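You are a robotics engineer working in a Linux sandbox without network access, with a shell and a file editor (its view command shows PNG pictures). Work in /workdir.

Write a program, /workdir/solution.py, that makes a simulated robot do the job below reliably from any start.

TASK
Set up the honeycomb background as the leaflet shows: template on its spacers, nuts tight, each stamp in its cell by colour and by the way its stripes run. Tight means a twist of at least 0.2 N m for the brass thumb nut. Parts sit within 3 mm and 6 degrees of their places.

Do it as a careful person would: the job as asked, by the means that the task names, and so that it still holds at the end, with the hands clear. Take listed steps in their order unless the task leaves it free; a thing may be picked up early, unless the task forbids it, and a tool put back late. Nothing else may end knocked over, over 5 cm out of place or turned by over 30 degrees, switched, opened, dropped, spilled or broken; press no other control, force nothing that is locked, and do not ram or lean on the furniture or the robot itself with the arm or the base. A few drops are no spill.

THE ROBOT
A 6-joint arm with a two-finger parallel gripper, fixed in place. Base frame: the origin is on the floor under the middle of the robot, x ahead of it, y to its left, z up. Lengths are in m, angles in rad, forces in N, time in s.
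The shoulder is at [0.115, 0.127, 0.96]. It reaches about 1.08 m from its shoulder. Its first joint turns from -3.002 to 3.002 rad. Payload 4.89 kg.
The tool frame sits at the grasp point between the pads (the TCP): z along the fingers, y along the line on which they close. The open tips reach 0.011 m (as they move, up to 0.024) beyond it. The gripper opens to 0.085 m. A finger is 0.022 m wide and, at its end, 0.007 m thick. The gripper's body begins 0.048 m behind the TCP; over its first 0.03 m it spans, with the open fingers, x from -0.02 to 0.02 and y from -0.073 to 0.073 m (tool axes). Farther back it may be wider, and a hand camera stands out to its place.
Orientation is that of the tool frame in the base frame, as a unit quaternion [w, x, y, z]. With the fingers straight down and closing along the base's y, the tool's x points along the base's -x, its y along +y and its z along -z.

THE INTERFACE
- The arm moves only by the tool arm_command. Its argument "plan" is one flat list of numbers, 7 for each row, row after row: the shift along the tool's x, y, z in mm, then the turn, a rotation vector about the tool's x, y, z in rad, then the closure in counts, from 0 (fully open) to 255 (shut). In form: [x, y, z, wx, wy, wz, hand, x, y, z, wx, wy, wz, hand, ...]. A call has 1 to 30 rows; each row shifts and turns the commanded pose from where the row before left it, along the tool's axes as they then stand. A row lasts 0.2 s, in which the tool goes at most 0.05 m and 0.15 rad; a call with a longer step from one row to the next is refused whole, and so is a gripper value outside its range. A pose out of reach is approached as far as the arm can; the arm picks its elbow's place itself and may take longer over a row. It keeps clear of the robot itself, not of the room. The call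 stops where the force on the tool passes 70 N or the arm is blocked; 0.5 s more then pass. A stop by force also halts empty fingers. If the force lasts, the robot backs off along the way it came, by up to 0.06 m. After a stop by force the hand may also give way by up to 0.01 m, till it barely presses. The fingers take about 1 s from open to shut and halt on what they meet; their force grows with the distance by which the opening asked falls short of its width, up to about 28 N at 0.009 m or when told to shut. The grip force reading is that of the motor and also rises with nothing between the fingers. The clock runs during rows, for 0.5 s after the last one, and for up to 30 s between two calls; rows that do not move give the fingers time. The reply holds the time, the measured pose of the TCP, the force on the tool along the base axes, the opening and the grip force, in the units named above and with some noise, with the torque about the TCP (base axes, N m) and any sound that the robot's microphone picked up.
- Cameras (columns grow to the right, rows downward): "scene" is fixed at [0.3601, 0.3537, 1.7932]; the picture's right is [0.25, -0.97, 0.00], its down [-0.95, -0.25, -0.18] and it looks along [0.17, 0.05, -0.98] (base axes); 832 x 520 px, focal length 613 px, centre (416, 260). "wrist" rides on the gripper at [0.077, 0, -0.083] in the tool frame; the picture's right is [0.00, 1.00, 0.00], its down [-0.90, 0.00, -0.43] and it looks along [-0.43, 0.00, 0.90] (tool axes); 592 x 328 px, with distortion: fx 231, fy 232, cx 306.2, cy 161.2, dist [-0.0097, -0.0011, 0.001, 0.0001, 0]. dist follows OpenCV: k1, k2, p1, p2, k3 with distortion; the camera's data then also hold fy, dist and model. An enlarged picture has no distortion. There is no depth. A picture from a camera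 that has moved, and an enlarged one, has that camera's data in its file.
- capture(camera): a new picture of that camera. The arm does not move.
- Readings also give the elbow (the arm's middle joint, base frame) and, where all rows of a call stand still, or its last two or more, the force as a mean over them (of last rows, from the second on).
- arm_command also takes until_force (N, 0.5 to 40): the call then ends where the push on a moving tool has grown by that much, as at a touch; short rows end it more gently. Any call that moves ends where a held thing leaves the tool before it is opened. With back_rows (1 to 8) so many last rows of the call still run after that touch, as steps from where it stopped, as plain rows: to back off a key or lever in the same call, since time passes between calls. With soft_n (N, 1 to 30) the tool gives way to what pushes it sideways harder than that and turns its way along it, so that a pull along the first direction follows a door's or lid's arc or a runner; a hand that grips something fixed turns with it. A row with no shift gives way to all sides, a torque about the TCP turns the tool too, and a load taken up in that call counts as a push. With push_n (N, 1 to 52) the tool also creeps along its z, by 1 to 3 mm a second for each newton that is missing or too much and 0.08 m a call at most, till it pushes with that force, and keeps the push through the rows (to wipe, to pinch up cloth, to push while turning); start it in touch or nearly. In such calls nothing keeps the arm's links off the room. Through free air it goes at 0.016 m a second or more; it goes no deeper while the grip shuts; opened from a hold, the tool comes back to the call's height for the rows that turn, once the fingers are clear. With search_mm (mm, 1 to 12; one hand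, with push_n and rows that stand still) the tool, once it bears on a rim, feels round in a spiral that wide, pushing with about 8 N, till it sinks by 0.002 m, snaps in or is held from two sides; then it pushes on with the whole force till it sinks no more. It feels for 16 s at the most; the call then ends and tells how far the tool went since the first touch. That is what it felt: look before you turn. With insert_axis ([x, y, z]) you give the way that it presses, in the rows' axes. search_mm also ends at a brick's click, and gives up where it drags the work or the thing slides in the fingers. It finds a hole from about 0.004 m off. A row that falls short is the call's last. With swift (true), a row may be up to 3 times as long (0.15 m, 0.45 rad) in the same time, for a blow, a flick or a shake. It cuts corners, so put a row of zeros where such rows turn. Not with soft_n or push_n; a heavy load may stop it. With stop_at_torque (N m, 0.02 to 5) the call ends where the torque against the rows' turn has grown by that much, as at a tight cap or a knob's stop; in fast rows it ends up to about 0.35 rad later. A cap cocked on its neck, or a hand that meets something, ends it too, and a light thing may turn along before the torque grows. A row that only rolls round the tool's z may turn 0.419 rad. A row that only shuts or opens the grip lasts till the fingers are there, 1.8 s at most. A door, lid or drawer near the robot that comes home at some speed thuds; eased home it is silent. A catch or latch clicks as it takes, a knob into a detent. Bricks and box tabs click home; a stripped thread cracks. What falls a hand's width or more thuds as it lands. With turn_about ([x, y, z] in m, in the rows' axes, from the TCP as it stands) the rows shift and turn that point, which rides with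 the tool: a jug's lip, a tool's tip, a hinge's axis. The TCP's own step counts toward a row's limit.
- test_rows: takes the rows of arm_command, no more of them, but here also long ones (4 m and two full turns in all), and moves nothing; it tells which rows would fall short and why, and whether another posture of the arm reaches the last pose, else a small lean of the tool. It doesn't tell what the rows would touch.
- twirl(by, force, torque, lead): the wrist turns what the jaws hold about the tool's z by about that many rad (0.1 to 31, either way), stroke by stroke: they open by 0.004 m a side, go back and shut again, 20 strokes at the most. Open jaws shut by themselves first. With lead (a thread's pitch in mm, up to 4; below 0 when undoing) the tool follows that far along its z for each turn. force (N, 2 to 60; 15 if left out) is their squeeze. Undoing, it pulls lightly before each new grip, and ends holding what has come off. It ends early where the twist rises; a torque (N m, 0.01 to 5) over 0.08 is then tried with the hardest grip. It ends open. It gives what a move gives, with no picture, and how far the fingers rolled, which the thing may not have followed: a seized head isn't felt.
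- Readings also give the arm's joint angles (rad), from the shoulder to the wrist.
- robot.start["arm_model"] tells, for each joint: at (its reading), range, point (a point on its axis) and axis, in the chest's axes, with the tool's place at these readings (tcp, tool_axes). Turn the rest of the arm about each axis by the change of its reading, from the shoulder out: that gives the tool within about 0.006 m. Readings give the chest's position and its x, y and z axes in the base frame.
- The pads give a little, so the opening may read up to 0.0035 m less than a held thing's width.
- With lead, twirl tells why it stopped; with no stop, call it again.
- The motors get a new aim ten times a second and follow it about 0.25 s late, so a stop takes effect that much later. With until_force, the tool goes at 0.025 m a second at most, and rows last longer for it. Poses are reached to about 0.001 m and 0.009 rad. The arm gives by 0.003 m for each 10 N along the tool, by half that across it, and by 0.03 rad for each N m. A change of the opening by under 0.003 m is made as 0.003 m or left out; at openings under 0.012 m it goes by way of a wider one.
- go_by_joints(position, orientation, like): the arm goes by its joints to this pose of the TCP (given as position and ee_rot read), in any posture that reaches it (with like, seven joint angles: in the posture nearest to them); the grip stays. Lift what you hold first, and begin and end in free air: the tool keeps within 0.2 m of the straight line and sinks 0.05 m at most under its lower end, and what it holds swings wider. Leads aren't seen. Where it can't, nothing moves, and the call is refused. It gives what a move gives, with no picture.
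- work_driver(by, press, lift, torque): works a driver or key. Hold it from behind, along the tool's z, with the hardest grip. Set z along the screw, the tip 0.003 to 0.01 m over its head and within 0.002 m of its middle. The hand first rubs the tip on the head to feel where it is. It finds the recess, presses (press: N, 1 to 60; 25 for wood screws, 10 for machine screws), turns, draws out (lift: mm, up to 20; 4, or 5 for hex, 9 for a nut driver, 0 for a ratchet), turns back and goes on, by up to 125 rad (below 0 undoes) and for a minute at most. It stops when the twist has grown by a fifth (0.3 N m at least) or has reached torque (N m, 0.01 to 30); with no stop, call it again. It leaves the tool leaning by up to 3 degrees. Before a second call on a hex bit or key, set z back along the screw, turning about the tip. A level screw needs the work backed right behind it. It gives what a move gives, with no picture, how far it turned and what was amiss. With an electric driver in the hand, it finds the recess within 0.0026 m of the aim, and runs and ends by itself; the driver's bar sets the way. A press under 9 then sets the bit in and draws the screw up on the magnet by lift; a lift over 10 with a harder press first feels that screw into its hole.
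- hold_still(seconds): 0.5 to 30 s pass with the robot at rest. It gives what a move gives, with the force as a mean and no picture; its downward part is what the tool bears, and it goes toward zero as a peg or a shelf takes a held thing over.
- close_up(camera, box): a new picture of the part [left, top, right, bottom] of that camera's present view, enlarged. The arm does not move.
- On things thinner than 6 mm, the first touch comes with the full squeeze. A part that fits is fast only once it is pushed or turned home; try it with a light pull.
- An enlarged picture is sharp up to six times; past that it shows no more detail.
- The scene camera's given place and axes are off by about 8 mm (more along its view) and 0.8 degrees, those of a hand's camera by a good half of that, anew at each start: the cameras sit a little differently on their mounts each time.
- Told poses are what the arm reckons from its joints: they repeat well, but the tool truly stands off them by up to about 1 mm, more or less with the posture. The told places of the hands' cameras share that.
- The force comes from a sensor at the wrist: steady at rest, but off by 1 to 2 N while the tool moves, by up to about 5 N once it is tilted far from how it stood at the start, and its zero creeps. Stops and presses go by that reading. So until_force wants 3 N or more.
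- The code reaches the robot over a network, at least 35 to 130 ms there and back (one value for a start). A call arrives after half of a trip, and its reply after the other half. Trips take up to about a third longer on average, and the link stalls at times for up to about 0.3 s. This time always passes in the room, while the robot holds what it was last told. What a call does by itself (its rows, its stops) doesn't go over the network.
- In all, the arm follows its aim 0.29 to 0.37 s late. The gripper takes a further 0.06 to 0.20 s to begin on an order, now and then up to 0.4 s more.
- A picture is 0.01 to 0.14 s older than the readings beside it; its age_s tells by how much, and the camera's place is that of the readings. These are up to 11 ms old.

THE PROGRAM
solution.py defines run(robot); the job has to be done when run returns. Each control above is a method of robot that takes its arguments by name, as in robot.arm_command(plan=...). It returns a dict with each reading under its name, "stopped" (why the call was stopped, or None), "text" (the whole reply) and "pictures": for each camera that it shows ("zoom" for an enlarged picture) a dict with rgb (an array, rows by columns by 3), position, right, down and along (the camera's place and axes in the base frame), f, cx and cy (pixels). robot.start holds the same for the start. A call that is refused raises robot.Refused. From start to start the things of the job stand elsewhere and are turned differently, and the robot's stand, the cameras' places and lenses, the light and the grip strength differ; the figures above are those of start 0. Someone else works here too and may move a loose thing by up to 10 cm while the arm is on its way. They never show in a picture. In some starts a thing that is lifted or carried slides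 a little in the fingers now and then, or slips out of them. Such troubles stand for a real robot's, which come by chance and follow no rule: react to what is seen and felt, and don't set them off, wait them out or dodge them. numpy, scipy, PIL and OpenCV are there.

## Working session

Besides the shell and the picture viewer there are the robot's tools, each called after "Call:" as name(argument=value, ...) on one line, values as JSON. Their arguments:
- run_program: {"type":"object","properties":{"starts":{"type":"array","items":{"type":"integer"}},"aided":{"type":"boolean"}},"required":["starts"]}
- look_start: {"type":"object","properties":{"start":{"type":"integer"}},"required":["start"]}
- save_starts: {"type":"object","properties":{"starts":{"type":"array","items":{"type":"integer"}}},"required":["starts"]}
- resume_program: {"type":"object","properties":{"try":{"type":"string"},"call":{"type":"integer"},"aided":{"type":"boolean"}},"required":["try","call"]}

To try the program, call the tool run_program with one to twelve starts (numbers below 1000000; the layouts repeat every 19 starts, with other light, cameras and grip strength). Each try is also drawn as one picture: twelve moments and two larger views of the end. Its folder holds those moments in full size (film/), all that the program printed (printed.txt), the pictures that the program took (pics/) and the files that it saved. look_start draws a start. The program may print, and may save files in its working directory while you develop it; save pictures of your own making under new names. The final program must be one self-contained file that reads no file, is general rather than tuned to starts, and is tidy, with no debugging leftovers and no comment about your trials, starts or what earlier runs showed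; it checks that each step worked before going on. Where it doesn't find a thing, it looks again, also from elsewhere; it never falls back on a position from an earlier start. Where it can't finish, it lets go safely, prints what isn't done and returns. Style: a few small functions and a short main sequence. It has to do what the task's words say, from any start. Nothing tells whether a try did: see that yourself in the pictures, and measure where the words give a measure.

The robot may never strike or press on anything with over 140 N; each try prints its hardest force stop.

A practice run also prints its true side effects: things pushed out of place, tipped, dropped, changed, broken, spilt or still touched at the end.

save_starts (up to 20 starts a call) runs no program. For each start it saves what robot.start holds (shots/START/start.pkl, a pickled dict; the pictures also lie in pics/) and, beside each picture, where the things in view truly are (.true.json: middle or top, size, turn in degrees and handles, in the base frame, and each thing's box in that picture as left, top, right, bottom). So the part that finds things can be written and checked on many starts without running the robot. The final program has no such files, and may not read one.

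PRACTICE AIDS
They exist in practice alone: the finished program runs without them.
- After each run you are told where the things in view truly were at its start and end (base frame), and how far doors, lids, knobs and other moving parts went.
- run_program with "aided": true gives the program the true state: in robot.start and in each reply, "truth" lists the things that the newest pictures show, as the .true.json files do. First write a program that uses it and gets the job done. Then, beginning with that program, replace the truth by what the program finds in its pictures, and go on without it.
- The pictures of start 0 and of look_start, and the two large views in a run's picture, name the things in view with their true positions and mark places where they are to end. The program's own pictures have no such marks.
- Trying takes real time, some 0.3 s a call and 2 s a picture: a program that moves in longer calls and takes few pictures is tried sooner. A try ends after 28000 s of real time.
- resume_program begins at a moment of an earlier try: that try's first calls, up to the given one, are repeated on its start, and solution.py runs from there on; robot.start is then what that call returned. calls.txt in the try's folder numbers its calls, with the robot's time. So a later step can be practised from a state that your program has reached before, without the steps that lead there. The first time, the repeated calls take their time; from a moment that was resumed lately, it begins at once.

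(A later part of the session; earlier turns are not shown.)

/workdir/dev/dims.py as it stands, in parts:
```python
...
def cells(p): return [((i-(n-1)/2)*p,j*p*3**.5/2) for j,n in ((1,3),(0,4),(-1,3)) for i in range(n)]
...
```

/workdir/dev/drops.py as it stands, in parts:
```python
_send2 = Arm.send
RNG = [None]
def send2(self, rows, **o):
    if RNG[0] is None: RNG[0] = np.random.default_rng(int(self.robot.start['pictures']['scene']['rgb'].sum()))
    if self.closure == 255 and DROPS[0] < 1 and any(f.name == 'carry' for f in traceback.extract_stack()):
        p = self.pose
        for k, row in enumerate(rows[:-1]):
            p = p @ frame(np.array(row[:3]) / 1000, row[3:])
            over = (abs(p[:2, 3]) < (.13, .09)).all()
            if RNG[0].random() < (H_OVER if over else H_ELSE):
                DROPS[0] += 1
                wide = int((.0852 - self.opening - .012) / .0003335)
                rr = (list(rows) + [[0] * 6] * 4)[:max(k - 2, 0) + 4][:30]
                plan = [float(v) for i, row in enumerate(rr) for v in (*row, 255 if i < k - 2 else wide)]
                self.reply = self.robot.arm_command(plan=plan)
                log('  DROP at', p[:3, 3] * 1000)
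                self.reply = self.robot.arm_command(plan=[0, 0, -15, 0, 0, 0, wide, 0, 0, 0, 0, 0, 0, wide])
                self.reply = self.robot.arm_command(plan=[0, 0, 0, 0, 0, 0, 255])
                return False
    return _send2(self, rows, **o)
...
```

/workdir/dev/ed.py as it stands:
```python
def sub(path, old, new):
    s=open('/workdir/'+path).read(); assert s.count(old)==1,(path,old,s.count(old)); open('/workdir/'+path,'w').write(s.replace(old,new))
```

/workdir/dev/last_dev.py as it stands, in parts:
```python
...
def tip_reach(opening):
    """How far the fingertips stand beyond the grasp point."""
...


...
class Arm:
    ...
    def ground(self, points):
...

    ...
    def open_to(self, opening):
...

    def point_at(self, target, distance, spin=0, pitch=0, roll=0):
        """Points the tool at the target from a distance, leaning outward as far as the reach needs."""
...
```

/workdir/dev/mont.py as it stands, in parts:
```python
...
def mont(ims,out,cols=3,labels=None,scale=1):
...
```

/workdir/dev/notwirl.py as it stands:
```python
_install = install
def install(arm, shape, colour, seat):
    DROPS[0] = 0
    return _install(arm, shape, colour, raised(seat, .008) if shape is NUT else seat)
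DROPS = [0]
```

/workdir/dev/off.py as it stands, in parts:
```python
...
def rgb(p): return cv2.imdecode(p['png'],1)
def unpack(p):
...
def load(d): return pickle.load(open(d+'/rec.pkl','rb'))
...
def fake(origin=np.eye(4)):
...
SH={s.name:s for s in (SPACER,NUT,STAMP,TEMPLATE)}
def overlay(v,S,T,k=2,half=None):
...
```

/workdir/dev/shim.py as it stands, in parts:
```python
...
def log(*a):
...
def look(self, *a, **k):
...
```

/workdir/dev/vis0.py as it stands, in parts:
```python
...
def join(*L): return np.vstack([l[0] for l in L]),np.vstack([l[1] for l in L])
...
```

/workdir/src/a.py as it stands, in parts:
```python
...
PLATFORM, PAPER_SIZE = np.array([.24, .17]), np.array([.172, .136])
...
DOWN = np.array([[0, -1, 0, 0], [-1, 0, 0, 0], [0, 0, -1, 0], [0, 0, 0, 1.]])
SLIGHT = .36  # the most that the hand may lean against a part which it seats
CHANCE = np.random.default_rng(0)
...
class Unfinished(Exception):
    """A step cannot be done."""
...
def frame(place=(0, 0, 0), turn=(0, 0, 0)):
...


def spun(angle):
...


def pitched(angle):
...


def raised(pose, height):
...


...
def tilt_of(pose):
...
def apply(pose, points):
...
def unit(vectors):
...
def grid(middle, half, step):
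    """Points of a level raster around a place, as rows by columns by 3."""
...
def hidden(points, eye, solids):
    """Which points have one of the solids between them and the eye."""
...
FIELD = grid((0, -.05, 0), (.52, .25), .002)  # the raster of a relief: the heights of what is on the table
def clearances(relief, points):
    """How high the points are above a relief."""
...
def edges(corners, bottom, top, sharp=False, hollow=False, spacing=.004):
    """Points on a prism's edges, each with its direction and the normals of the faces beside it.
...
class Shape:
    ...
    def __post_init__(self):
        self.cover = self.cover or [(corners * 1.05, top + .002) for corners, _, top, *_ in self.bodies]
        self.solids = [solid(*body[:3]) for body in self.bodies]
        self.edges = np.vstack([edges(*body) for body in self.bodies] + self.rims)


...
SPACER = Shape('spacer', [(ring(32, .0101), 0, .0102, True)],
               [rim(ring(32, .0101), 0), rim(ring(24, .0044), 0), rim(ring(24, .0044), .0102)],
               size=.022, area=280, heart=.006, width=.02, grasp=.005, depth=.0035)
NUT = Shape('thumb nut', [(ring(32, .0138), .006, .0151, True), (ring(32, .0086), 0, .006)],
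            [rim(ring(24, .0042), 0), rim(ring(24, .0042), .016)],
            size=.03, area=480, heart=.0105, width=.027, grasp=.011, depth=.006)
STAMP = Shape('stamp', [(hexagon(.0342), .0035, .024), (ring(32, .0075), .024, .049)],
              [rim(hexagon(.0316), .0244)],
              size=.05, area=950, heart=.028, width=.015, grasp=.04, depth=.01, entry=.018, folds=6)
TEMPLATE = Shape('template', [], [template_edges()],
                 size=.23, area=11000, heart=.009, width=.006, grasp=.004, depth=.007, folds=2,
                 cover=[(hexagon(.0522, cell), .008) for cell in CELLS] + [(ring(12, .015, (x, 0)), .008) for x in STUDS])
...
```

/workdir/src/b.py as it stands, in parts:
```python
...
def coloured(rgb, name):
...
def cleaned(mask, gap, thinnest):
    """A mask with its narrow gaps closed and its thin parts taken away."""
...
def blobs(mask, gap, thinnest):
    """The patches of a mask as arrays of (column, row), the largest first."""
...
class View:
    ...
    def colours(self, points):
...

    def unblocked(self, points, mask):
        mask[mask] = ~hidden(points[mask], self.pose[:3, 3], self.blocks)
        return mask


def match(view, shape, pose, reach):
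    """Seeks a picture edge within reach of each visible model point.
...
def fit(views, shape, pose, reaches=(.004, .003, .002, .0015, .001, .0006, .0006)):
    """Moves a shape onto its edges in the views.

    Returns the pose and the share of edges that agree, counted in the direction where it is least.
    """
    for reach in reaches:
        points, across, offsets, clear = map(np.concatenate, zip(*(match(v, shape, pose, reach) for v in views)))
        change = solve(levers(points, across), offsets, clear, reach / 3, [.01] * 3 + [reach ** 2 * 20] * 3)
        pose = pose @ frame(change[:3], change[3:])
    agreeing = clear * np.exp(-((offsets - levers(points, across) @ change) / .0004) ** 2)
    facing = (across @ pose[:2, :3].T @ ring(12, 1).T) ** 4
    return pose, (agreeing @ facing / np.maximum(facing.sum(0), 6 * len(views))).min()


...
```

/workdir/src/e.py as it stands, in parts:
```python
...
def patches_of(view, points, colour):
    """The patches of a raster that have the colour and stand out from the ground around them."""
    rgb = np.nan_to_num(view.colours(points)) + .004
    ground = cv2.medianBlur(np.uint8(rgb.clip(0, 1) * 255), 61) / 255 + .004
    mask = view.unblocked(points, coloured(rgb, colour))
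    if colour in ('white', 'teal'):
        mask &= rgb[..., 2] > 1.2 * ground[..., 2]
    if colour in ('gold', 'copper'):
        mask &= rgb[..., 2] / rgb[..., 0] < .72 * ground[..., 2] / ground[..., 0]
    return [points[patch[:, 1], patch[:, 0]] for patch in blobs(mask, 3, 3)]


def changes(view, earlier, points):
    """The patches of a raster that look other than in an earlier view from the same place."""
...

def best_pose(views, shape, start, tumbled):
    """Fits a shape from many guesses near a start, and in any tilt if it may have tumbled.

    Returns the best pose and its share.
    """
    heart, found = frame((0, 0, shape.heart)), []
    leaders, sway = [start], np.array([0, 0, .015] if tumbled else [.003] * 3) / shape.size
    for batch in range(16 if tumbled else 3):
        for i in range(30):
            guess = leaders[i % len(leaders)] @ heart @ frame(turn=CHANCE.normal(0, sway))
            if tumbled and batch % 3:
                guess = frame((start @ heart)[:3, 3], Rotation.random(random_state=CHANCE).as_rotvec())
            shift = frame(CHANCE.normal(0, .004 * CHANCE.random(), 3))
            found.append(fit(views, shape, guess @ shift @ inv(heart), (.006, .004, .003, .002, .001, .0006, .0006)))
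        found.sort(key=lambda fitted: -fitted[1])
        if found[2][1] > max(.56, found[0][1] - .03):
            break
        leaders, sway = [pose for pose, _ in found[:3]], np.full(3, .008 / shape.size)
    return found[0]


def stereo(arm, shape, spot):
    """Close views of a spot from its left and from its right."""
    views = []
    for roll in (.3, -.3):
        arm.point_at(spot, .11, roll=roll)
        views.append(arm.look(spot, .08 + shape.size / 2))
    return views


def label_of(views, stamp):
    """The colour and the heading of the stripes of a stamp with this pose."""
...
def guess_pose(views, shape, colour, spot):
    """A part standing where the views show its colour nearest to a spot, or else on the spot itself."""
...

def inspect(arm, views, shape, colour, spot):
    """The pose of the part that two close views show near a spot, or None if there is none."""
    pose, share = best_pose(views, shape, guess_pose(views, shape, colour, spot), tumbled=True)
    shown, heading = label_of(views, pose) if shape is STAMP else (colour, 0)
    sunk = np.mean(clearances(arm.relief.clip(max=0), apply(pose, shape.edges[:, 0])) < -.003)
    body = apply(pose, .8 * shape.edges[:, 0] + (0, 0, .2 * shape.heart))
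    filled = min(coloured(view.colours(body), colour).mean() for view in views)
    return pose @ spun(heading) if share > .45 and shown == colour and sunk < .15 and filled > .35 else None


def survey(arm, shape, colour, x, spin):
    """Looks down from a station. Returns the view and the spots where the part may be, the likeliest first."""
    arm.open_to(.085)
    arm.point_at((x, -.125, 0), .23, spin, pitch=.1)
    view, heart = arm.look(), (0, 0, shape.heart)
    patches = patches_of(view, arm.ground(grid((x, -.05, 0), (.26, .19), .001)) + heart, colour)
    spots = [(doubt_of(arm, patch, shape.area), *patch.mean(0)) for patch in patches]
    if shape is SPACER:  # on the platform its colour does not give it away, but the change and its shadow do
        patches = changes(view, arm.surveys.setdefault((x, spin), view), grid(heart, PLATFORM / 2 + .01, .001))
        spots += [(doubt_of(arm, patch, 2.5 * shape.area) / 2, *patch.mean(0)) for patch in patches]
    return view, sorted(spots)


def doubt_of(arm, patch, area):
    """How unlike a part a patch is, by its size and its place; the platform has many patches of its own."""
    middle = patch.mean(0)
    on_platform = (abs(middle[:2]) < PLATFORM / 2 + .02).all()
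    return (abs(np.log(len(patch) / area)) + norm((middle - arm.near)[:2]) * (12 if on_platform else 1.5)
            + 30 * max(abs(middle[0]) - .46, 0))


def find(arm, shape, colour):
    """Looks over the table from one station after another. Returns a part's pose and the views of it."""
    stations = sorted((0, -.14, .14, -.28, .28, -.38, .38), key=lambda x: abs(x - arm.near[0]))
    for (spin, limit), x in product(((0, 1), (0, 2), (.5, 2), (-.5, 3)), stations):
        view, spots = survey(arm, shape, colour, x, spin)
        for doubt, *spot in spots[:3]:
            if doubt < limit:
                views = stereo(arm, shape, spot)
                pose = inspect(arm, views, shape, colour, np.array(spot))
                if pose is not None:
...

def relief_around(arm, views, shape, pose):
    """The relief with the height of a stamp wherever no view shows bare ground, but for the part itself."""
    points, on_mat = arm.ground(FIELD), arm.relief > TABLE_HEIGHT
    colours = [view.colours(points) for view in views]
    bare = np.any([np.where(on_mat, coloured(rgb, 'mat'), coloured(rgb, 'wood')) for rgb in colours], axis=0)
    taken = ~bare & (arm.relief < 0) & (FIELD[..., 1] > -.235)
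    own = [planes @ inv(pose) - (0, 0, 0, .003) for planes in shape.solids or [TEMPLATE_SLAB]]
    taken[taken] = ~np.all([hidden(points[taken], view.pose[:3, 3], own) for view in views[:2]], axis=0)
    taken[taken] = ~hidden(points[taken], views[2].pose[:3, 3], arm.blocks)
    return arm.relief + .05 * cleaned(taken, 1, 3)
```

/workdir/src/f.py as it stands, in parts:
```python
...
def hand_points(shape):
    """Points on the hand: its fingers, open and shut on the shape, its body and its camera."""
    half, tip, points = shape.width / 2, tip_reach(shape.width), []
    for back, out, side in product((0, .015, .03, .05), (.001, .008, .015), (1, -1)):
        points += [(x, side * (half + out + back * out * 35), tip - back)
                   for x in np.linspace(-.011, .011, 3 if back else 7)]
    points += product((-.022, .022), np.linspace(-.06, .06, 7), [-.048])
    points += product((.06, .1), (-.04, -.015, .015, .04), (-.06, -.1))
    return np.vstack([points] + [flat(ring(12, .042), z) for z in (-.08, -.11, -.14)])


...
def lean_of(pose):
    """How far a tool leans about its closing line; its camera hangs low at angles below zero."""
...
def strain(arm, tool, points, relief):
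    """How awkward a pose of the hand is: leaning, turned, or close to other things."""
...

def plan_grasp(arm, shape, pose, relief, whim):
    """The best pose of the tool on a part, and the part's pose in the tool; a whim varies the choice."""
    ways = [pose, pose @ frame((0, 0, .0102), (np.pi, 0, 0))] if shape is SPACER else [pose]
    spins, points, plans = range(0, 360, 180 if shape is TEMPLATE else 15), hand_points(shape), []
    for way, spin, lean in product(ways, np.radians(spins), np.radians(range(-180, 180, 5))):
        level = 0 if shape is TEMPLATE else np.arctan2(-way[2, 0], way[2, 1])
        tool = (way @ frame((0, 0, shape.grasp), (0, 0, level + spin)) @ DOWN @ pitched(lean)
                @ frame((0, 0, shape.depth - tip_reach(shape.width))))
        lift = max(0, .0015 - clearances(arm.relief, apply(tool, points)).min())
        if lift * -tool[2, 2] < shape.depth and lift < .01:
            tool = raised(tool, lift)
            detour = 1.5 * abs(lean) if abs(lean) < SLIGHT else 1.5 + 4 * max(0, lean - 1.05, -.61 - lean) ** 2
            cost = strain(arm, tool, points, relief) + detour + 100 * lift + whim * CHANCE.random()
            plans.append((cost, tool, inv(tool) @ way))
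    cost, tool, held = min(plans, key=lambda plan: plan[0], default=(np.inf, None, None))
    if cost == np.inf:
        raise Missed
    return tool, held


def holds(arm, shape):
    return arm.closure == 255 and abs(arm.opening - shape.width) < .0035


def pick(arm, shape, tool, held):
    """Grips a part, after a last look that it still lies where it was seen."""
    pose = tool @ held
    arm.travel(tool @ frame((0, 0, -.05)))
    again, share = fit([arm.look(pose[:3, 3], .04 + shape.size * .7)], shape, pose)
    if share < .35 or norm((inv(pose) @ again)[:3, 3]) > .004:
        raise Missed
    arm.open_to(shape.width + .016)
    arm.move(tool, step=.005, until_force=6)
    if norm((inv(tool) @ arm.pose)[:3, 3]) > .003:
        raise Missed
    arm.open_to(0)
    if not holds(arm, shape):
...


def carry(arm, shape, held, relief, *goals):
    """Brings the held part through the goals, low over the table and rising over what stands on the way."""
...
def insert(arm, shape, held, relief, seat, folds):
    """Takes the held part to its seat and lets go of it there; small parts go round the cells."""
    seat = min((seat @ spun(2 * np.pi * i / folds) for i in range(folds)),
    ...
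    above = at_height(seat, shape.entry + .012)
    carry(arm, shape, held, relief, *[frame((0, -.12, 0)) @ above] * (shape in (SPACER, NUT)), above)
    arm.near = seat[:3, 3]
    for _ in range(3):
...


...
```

View /tmp/m.png

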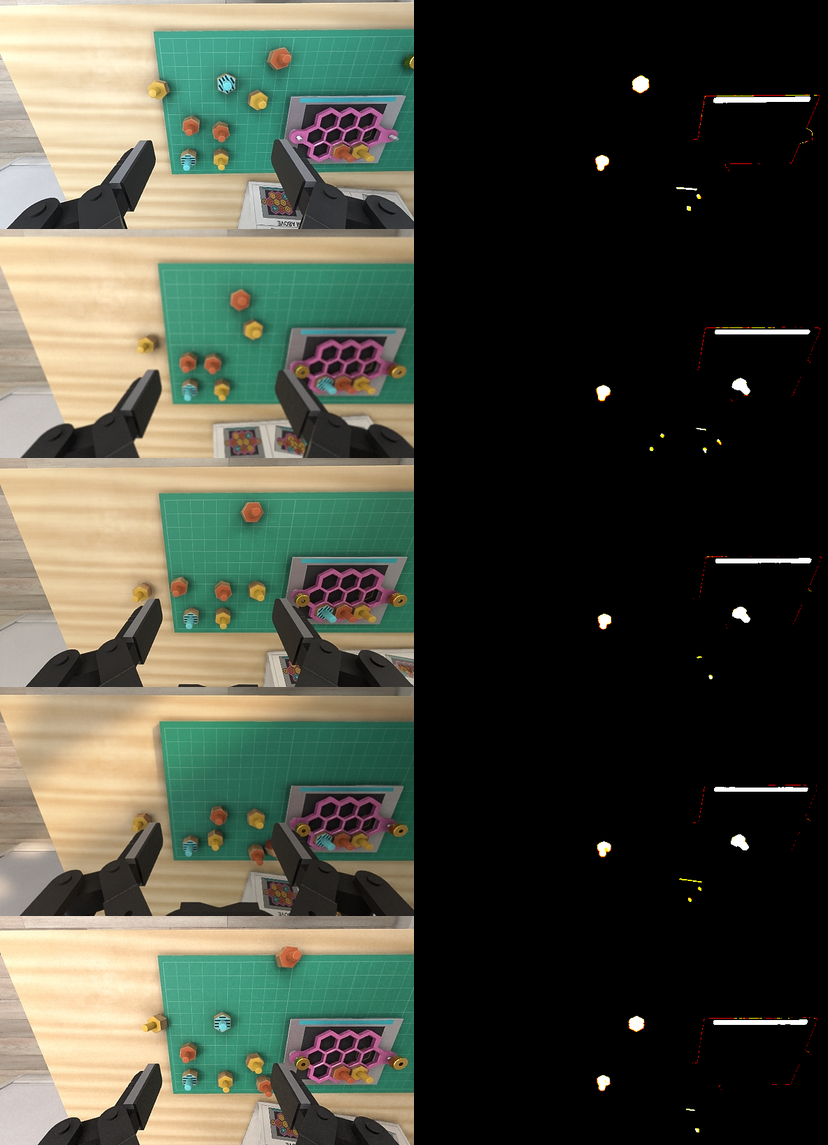

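```bash
cd /workdir && python - <<'EOF'
exec(open('dev/ed.py').read())
sub('src/b.py','''    def unblocked(self, points, mask):
        mask[mask] = ~hidden(points[mask], self.pose[:3, 3], self.blocks)
        return mask
''','''    def unblocked(self, points, mask):
        """The mask less the points whose rays meet a block on their way down to the template's top."""
        eye, rays = self.pose[:3, 3], points[mask] - self.pose[:3, 3]
        mask[mask] = ~hidden(eye + rays * np.maximum(1, (.017 - eye[2]) / rays[:, 2:]), eye, self.blocks)
        return mask
''')
sub('src/b.py','np.maximum(facing.sum(0), 6 * len(views))','np.maximum(facing.sum(0), 36 if len(views) > 1 else 6)')
sub('src/e.py','''    if colour in ('white', 'teal'):
        mask &= rgb[..., 2] > 1.2 * ground[..., 2]
    if colour in ('gold', 'copper'):
        mask &= rgb[..., 2] / rgb[..., 0] < .72 * ground[..., 2] / ground[..., 0]
    return [points[patch[:, 1], patch[:, 0]] for patch in blobs(mask, 3, 3)]
''','''    if colour == 'white':
        mask &= rgb[..., 2] > 1.2 * ground[..., 2]
    if colour in ('gold', 'copper'):
        mask &= rgb[..., 2] / rgb[..., 0] < .72 * ground[..., 2] / ground[..., 0]
    if colour == 'teal':  # bluer than the mat, and wider than the platform's ruler
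        mat = view.rgb[coloured(view.rgb, 'mat')]
        mask = cleaned(mask & (rgb[..., 2] / rgb[..., 1] > 1.13 * np.median([.8, *mat[:, 2] / mat[:, 1]])), 3, 11)
    return [points[patch[:, 1], patch[:, 0]] for patch in blobs(mask, 3, 3)]
''')
s=open('src/e.py').read()
i,j=s.index('def best_pose'),s.index('def stereo')
s=s[:i]+'''def tumble(shape, start):
    """A random pose of a part around the patch that was taken for its heart, half the time on its side."""
    turn = spun(CHANCE.uniform(0, 2 * np.pi)) @ pitched(np.pi / 2)
    if CHANCE.random() < .5:
        turn = frame(turn=Rotation.random(random_state=CHANCE).as_rotvec())
    height = shape.heart + CHANCE.random() * (shape.grasp - shape.heart)
    return frame(apply(start, (0, 0, shape.heart))) @ turn @ frame((0, 0, -height))


def best_pose(views, shape, start, tumbled):
    """Fits a shape from many guesses near a start, and in any tilt if it may have tumbled.

    Returns the best pose and its share.
    """
    heart, found = frame((0, 0, shape.heart)), []
    leaders, sway = [start], np.array([0, 0, .015] if tumbled else [.003] * 3) / shape.size
    for batch in range(19 if tumbled else 3):
        for i in range(30):
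            guess = leaders[i % len(leaders)] @ heart @ frame(turn=CHANCE.normal(0, sway)) @ inv(heart)
            if tumbled and batch % 3:
                guess = tumble(shape, start)
            shift = frame(CHANCE.normal(0, .004 * CHANCE.random(), 3))
            found.append(fit(views, shape, shift @ guess, (.006, .004, .003, .002, .001, .0006, .0006)))
        found.sort(key=lambda fitted: -fitted[1])
        if found[2][1] > max(.56, found[0][1] - .03):
            break
        leaders, sway = [pose for pose, _ in found[:3]], np.full(3, .008 / shape.size)
    return found[0]


'''+s[j:]
i,j=s.index('def inspect'),s.index('def relief_around')
s=s[:i]+'''def inspect(arm, views, shape, colour, spot):
    """The pose of the part that two close views show near a spot, or None if there is none."""
    pose, share = best_pose(views, shape, guess_pose(views, shape, colour, spot), tumbled=True)
    heading = label_of(views, pose)[1] if colour == 'teal' else 0
    sunk = np.mean(clearances(arm.relief.clip(max=0), apply(pose, shape.edges[:, 0])) < -.003)
    body = apply(pose, .8 * shape.edges[:, 0] + (0, 0, .2 * shape.heart))
    filled = min(coloured(view.colours(body), colour).mean() for view in views)
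    return pose @ spun(heading) if share > .45 and sunk < .15 and filled > .35 else None


def on_platform(place, margin):
    return (abs(place[:2]) < PLATFORM / 2 + margin).all()


def doubt_of(arm, shape, patch, area):
    """How unlike the part a patch is, by its size and its place.

    A stray part on the platform is in the way and comes first, but white patches there are mostly its own.
    """
    middle = patch.mean(0)
    distance = norm((middle - arm.near)[:2])
    doubt = abs(np.log(len(patch) / area)) + 1.5 * distance + 30 * max(abs(middle[0]) - .46, 0)
    if shape is SPACER:
        return doubt + 10 * distance * on_platform(middle, .02)
    return doubt - 1.5 * on_platform(middle, 0)


def survey(arm, shape, colour, x, spin):
    """Looks down from a station. Returns the view and the spots where the part may be, the likeliest first."""
    arm.open_to(.085)
    arm.point_at((x, -.125, 0), .23, spin, pitch=.1)
    view, heart = arm.look(), (0, 0, shape.heart)
    points = arm.ground(grid((x, -.05, 0), (.26, .19), .001)).clip(max=(1, 1, 0)) + heart
    spots = [(doubt_of(arm, shape, patch, shape.area), *patch.mean(0)) for patch in patches_of(view, points, colour)]
    if shape is SPACER:  # on the platform its colour does not give it away, but the change and its shadow do
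        patches = changes(view, arm.surveys.setdefault((x, spin), view), grid(heart, PLATFORM / 2 + .01, .001))
        spots += [(doubt_of(arm, shape, patch, 2.5 * shape.area) / 2, *patch.mean(0)) for patch in patches]
    return view, sorted(spots)


def find(arm, shape, colour):
    """Looks over the table from one station after another. Returns a part's pose and the views of it."""
    stations = sorted((0, -.14, .14, -.28, .28, -.38, .38), key=lambda x: abs(x - arm.near[0]))
    rounds = [((0, 0), x) for x in stations[:3] if on_platform(arm.near, .04) and shape is not SPACER]
    for (spin, limit), x in rounds + list(product(((0, 1), (0, 2), (.5, 2), (-.5, 3)), stations)):
        view, spots = survey(arm, shape, colour, x, spin)
        for doubt, *spot in spots[:3]:
            if doubt < limit:
                views = stereo(arm, shape, spot)
                pose = inspect(arm, views, shape, colour, np.array(spot))
                if pose is not None:
                    return pose, views + [view]
    raise Unfinished(f'no {colour} {shape.name} is to be found')


'''+s[j:]
open('src/e.py','w').write(s)
sub('src/f.py','''    for back, out, side in product((0, .015, .03, .05), (.001, .008, .015), (1, -1)):
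        points += [(x, side * (half + out + back * out * 35), tip - back)
''','''    for back, out, side in product((0, .015, .03, .05), (.1, .55, 1), (1, -1)):
        points += [(x, side * (half + out * (.013 + .38 * back)), tip - back)
''')
sub('src/f.py','arm.open_to(shape.width + .016)','arm.open_to(shape.width + .012)')
s=open('src/f.py').read()
i,j=s.index('def plan_grasp'),s.index('def holds')
s=s[:i]+'''def grasp_sites(shape, pose):
    """Where a part can be gripped, each place with the part's pose; a spacer has no wrong side up."""
    if shape is TEMPLATE:
        return [(pose, frame((x, 0, shape.grasp), (0, 0, spin))) for x in (0, .04, -.04) for spin in (0, np.pi)]
    ways = [pose, pose @ frame((0, 0, .0102), (np.pi, 0, 0))] if shape is SPACER else [pose]
    return [(way, frame((0, 0, shape.grasp), (0, 0, np.arctan2(-way[2, 0], way[2, 1]) + spin)))
            for way in ways for spin in np.radians(range(0, 360, 15))]


def plan_grasp(arm, shape, pose, relief, whim):
    """The best pose of the tool on a part, and the part's pose in the tool; a whim varies the choice."""
    points, plans = hand_points(shape), []
    for (way, site), lean in product(grasp_sites(shape, pose), np.radians(range(-180, 180, 5))):
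        tool = way @ site @ DOWN @ pitched(lean) @ frame((0, 0, shape.depth - tip_reach(shape.width)))
        lift = max(0, .0015 - clearances(arm.relief, apply(tool, points)).min())
        if lift * -tool[2, 2] < shape.depth and lift < .01:
            tool = raised(tool, lift)
            detour = 1.5 * abs(lean) if abs(lean) < SLIGHT else 1.5 + 4 * max(0, lean - 1.05, -.61 - lean) ** 2
            cost = strain(arm, tool, points, relief) + detour + 100 * lift + 20 * abs(site[0, 3])
            plans.append((cost + whim * CHANCE.random(), tool, inv(tool) @ way))
    cost, tool, held = min(plans, key=lambda plan: plan[0], default=(np.inf, None, None))
    if cost == np.inf:
        raise Missed
    return tool, held


'''+s[j:]
open('src/f.py','w').write(s)
sub('src/f.py','''    carry(arm, shape, held, relief, *[frame((0, -.12, 0)) @ above] * (shape in (SPACER, NUT)), above)
''','''    detour = [frame((x - seat[0, 3], -.125 - seat[1, 3], 0)) @ above
              for x in (np.clip(arm.pose[0, 3], -.15, .15), seat[0, 3]) if shape is not TEMPLATE]
    carry(arm, shape, held, relief, *detour, above)
''')
sub('src/f.py','small parts go round the cells.','small parts come from the front.')
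EOF
cat > dev/t_insp2.py <<'EOF'
exec(open('/workdir/dev/off.py').read())
import time
def arm_at(R,view):
    arm=fake(R[-1]['origin'])
    for b in view.blocks[2+len(arm.blocks):]:
        inside=(FIELD@b[:-2,:3].T+b[:-2,3]<.001).all(-1); arm.relief[inside]=np.maximum(arm.relief[inside],-b[-2,3]+.0015); arm.blocks.append(b)
    return arm
if __name__=='__main__':
  R=load('runs/'+sys.argv[1]); L={r['n']:r for r in R if r['tag']=='look'}
  colour,S=sys.argv[2],SH[sys.argv[3]]; ims=[]
  for n in eval(sys.argv[4]):
    if L[n]['who']=='survey':
        v=unpack(L[n]['view']); arm=arm_at(R,v); arm.near=np.array(eval(sys.argv[5]))/1000; arm.surveys={}; arm.open_to=arm.point_at=lambda *a,**k:0; arm.look=lambda:v
        print(n,' '.join(f'{d:.1f}@({a*1000:.0f},{b*1000:.0f})' for d,a,b,c in survey(arm,S,colour,round(L[n]['tool'][0,3],2),0)[1][:6])); continue
    views=[unpack(L[k]['view']) for k in (n,n+1)]; arm=arm_at(R,views[0])
    spot=apply(L[n]['tool'],(0,0,.11))
    t=time.time(); p=inspect(arm,views,S,colour,spot); print(n,round(time.time()-t), None if p is None else (p[:3,3]*1000, round(np.degrees(tilt_of(p))), round(fit(views,S,p)[1],2)))
    if p is not None:
        ims+=[overlay(v,S,p,1.5,130) for v in views]
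        try: tool,held=plan_grasp(arm,S,p,arm.relief,0); print('   ',tool[:3,3]*1000, round(np.degrees(lean_of(tool))), tool[2,1].round(2), held[:3,3]*1000, round(np.degrees(tilt_of(DOWN@held))))
        except Missed: print('    no grasp')
  if ims: mont(ims,'/tmp/m.png',4,['']*len(ims),1)
EOF
export OMP_NUM_THREADS=1; grep survey runs/019_start10/log.txt | sed -n '9,22p' | cut -c1-110; python dev/t_insp2.py 019_start10 copper stamp "[90,94,97,124,127,128,129,91,125,130,142,259,262]" "(18,-4,0)"; python dev/t_insp2.py 019_start4 pink template "[32]"
```

```text
[ 293.6]   survey 62 x 0 spin 0 0.6@(186,-82) 0.7@(187,-14) 1.6@(250,-31) 2.2@(225,-131)
[ 327.5]   survey 68 x 0.14 spin 0 0.3@(340,-10) 0.3@(176,84) 0.4@(273,-22) 0.7@(218,-224)
[ 356.6]   survey 72 x 0 spin 0 1.0@(221,-226) 2.1@(120,79) 2.8@(257,-20) 4.8@(192,-213)
[ 396.9]   survey 79 x 0.28 spin 0 0.7@(252,-125) 0.8@(344,65) 2.1@(161,30) 2.7@(69,-84)
[ 432.5]   survey 86 x 0.28 spin 0 0.2@(274,-19) 0.3@(180,85) 1.8@(158,54) 6.4@(23,13)
[ 461.2]   survey 90 x 0 spin 0 0.7@(-0,17) 1.4@(65,23) 2.7@(53,-22) 3.0@(119,79)
[ 487.4]   survey 94 x 0 spin 0 0.9@(1,17) 1.1@(65,24) 2.5@(120,78) 2.8@(52,-22)
[ 505.5]   survey 97 x 0.14 spin 0 0.3@(181,85) 0.9@(145,50) 1.4@(66,17) 3.0@(126,83)
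[ 540.5]   survey 104 x 0.14 spin 0 0.3@(189,-13) 3.5@(102,-11) 5.2@(-82,-9)
[ 574.0]   survey 111 x 0.14 spin 0 3.0@(102,-11) 5.1@(-81,-9)
[ 577.6]   survey 112 x 0.28 spin 0 0.3@(281,42) 2.2@(455,-9) 4.6@(439,-11) 4.8@(152,72)
[ 611.6]   survey 118 x 0 spin 0 0.7@(23,-2) 1.5@(-37,18) 2.8@(-20,-18) 3.5@(91,-10)
[ 633.4]   survey 124 x 0 spin 0 0.9@(2,16) 1.3@(66,24) 2.0@(-57,-17) 2.6@(120,78)
[ 654.5]   survey 127 x 0 spin 0 1.1@(3,17) 1.4@(66,23) 2.2@(-57,-17) 2.7@(120,78)
90 -0.5@(66,31) -0.0@(119,79) 0.5@(55,-13) 2.7@(46,1)
94 -0.6@(66,31) -0.1@(120,78) 0.5@(55,-13) 2.7@(46,1)
97 -0.2@(63,29) 0.3@(181,85) 0.9@(145,50) 1.1@(54,-13) 1.9@(126,83)
124 -0.5@(67,31) 1.3@(120,78) 1.9@(64,-15)
127 -0.5@(67,31) -0.1@(120,78) 1.9@(64,-15)
128 1.0@(45,-8) 1.6@(61,-14)
129 -0.1@(64,30) 0.9@(145,51) 1.8@(126,83)
91 20 None
125 22 (array([-0.26, 34.85,  0.09]), 1, np.float64(0.07))
    [-0.56 34.18 54.05] -1 -0.0 [ 0.    0.   53.96] 0
130 24 None
142 25 None
259 9 (array([ 59.7 , -12.16,  21.89]), 64, np.float64(0.61))
    [71.16 16.89 60.27] -30 0.45 [44.34 -4.37 21.53] 90
262 9 (array([ 59.94, -12.24,  21.48]), 64, np.float64(0.63))
    no grasp
32 2 (array([-117.04,   -0.84,    0.45]), 0, np.float64(0.59))
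    [-157.02   -2.05   21.4 ] 0 0.0 [ -0.   -40.    20.95] 0
```

```bash
cd /workdir && python - <<'EOF'
exec(open('dev/ed.py').read())
sub('src/a.py','[(corners * 1.05, top + .002) for corners, _, top, *_ in self.bodies]','[(ends + .0015 * unit(ends), top + .003) for ends, _, top, *_ in self.bodies]')
EOF
cat > /tmp/t.py <<'EOF'
import sys; sys.argv=['x']; __name__='x'
exec(open('/workdir/dev/t_insp2.py').read())
R=load('runs/019_start10'); L={r['n']:r for r in R if r['tag']=='look'}
O=R[-1]['origin']; ims=[]
for n in (130,142):
    views=[unpack(L[k]['view']) for k in (n,n+1)]; arm=arm_at(R,views[0]); spot=apply(L[n]['tool'],(0,0,.11))
    print([ (t['name'],apply(inv(O),t['middle'])*1000,t.get('size')) for t in L[n]['truth'] if 'copper' in t['name'] and apply(inv(O),t['middle'])[0]>.12])
    g=guess_pose(views,STAMP,'copper',spot); print('spot',spot*1000,'guess',apply(g,(0,0,.028))*1000)
    mid=apply(inv(O),(.682,.492,.766)); best=[]
    for h in range(0,360,10):
        T=frame(mid)@spun(np.radians(h))@pitched(np.pi/2)@frame((0,0,-.025))
        best.append(fit(views,STAMP,T,(.006,.004,.003,.002,.001,.0006,.0006)))
    best.sort(key=lambda b:-b[1]); print([round(b[1],2) for b in best[:5]], apply(best[0][0],(0,0,.028))*1000)
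    ims+=[overlay(v,STAMP,best[0][0],2,200) for v in views]
mont(ims,'/tmp/m.png',4,['']*4,.8)
EOF
OMP_NUM_THREADS=1 python /tmp/t.py
```

```text
Traceback (most recent call last):
  File "/tmp/t.py", line 7, in <module>
    print([ (t['name'],apply(inv(O),t['middle'])*1000,t.get('size')) for t in L[n]['truth'] if 'copper' in t['name'] and apply(inv(O),t['middle'])[0]>.12])
                                                                                                                                      ~^^^^^^^^^^
KeyError: 'middle'
```

View /tmp/m.png

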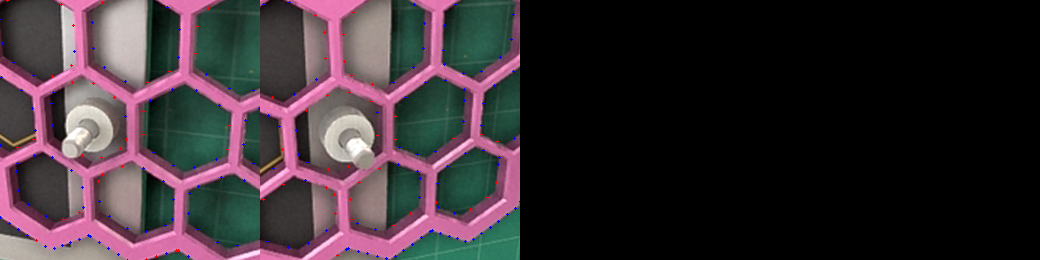

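```bash
cd /workdir && sed -i "s/^    print(\[ (t\['name'\].*/    print([t for t in L[n]['truth'] if 'copper' in t['name']][:1])/" /tmp/t.py && OMP_NUM_THREADS=1 python /tmp/t.py
```

```text
[{'name': 'copper hexagon stamp', 'centre': [0.491, 0.576, 0.785], 'size': [0.034, 0.039, 0.05], 'yaw': 15.0, 'tilt': 0, 'foot_top_z': [0.76, 0.81]}]
spot [144.21  49.84  16.62] guess [146.07  55.57   7.91]
[np.float64(0.6), np.float64(0.6), np.float64(0.6), np.float64(0.6), np.float64(0.32)] [132.97  78.04   6.5 ]
[{'name': 'copper hexagon stamp', 'centre': [0.491, 0.576, 0.785], 'size': [0.034, 0.039, 0.05], 'yaw': 15.0, 'tilt': 0, 'foot_top_z': [0.76, 0.81]}]
spot [145.55  50.73  16.74] guess [145.95  55.65   7.35]
[np.float64(0.6), np.float64(0.59), np.float64(0.59), np.float64(0.59), np.float64(0.32)] [132.8   78.18   6.01]
```

```bash
cd /workdir && python - <<'EOF'
exec(open('dev/ed.py').read())
sub('src/e.py','height = shape.heart + CHANCE.random() * (shape.grasp - shape.heart)','height = CHANCE.uniform(0, .045) if shape is STAMP else shape.heart  # its knob or its rubber may be the patch')
sub('dev/drops.py',"    if RNG[0] is None:","    if self.reply['clock'] > 1300 and not ENDED: ENDED.append(1); raise Unfinished('dev time limit')\n    if RNG[0] is None:")
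sub('dev/drops.py',"RNG = [None]","RNG = [None]; ENDED = []")
EOF
OMP_NUM_THREADS=1 python dev/t_insp2.py 019_start10 copper stamp "[130,142,154,166]" "(18,-4,0)"; cat src/*.py dev/shim.py dev/notwirl.py dev/drops.py > solution.py; python -c "import solution"
```

```text
130 8 (array([147.18,  53.91,   6.29]), 90, np.float64(0.6))
    [124.51  92.41  27.76] 20 -0.0 [34.9  0.  35.2] 70
142 5 (array([147.03,  54.07,   5.76]), 89, np.float64(0.59))
    [124.33  92.53  27.76] 19 -0.0 [34.76 -0.   35.64] 70
154 8 (array([147.03,  54.33,   5.29]), 89, np.float64(0.58))
    [124.39  92.71  27.74] 19 0.0 [34.77  0.   35.79] 70
166 23 (array([146.9 ,  54.45,   5.41]), 89, np.float64(0.53))
    [124.25  92.91  27.76] 19 -0.0 [34.69 -0.   35.89] 70
```

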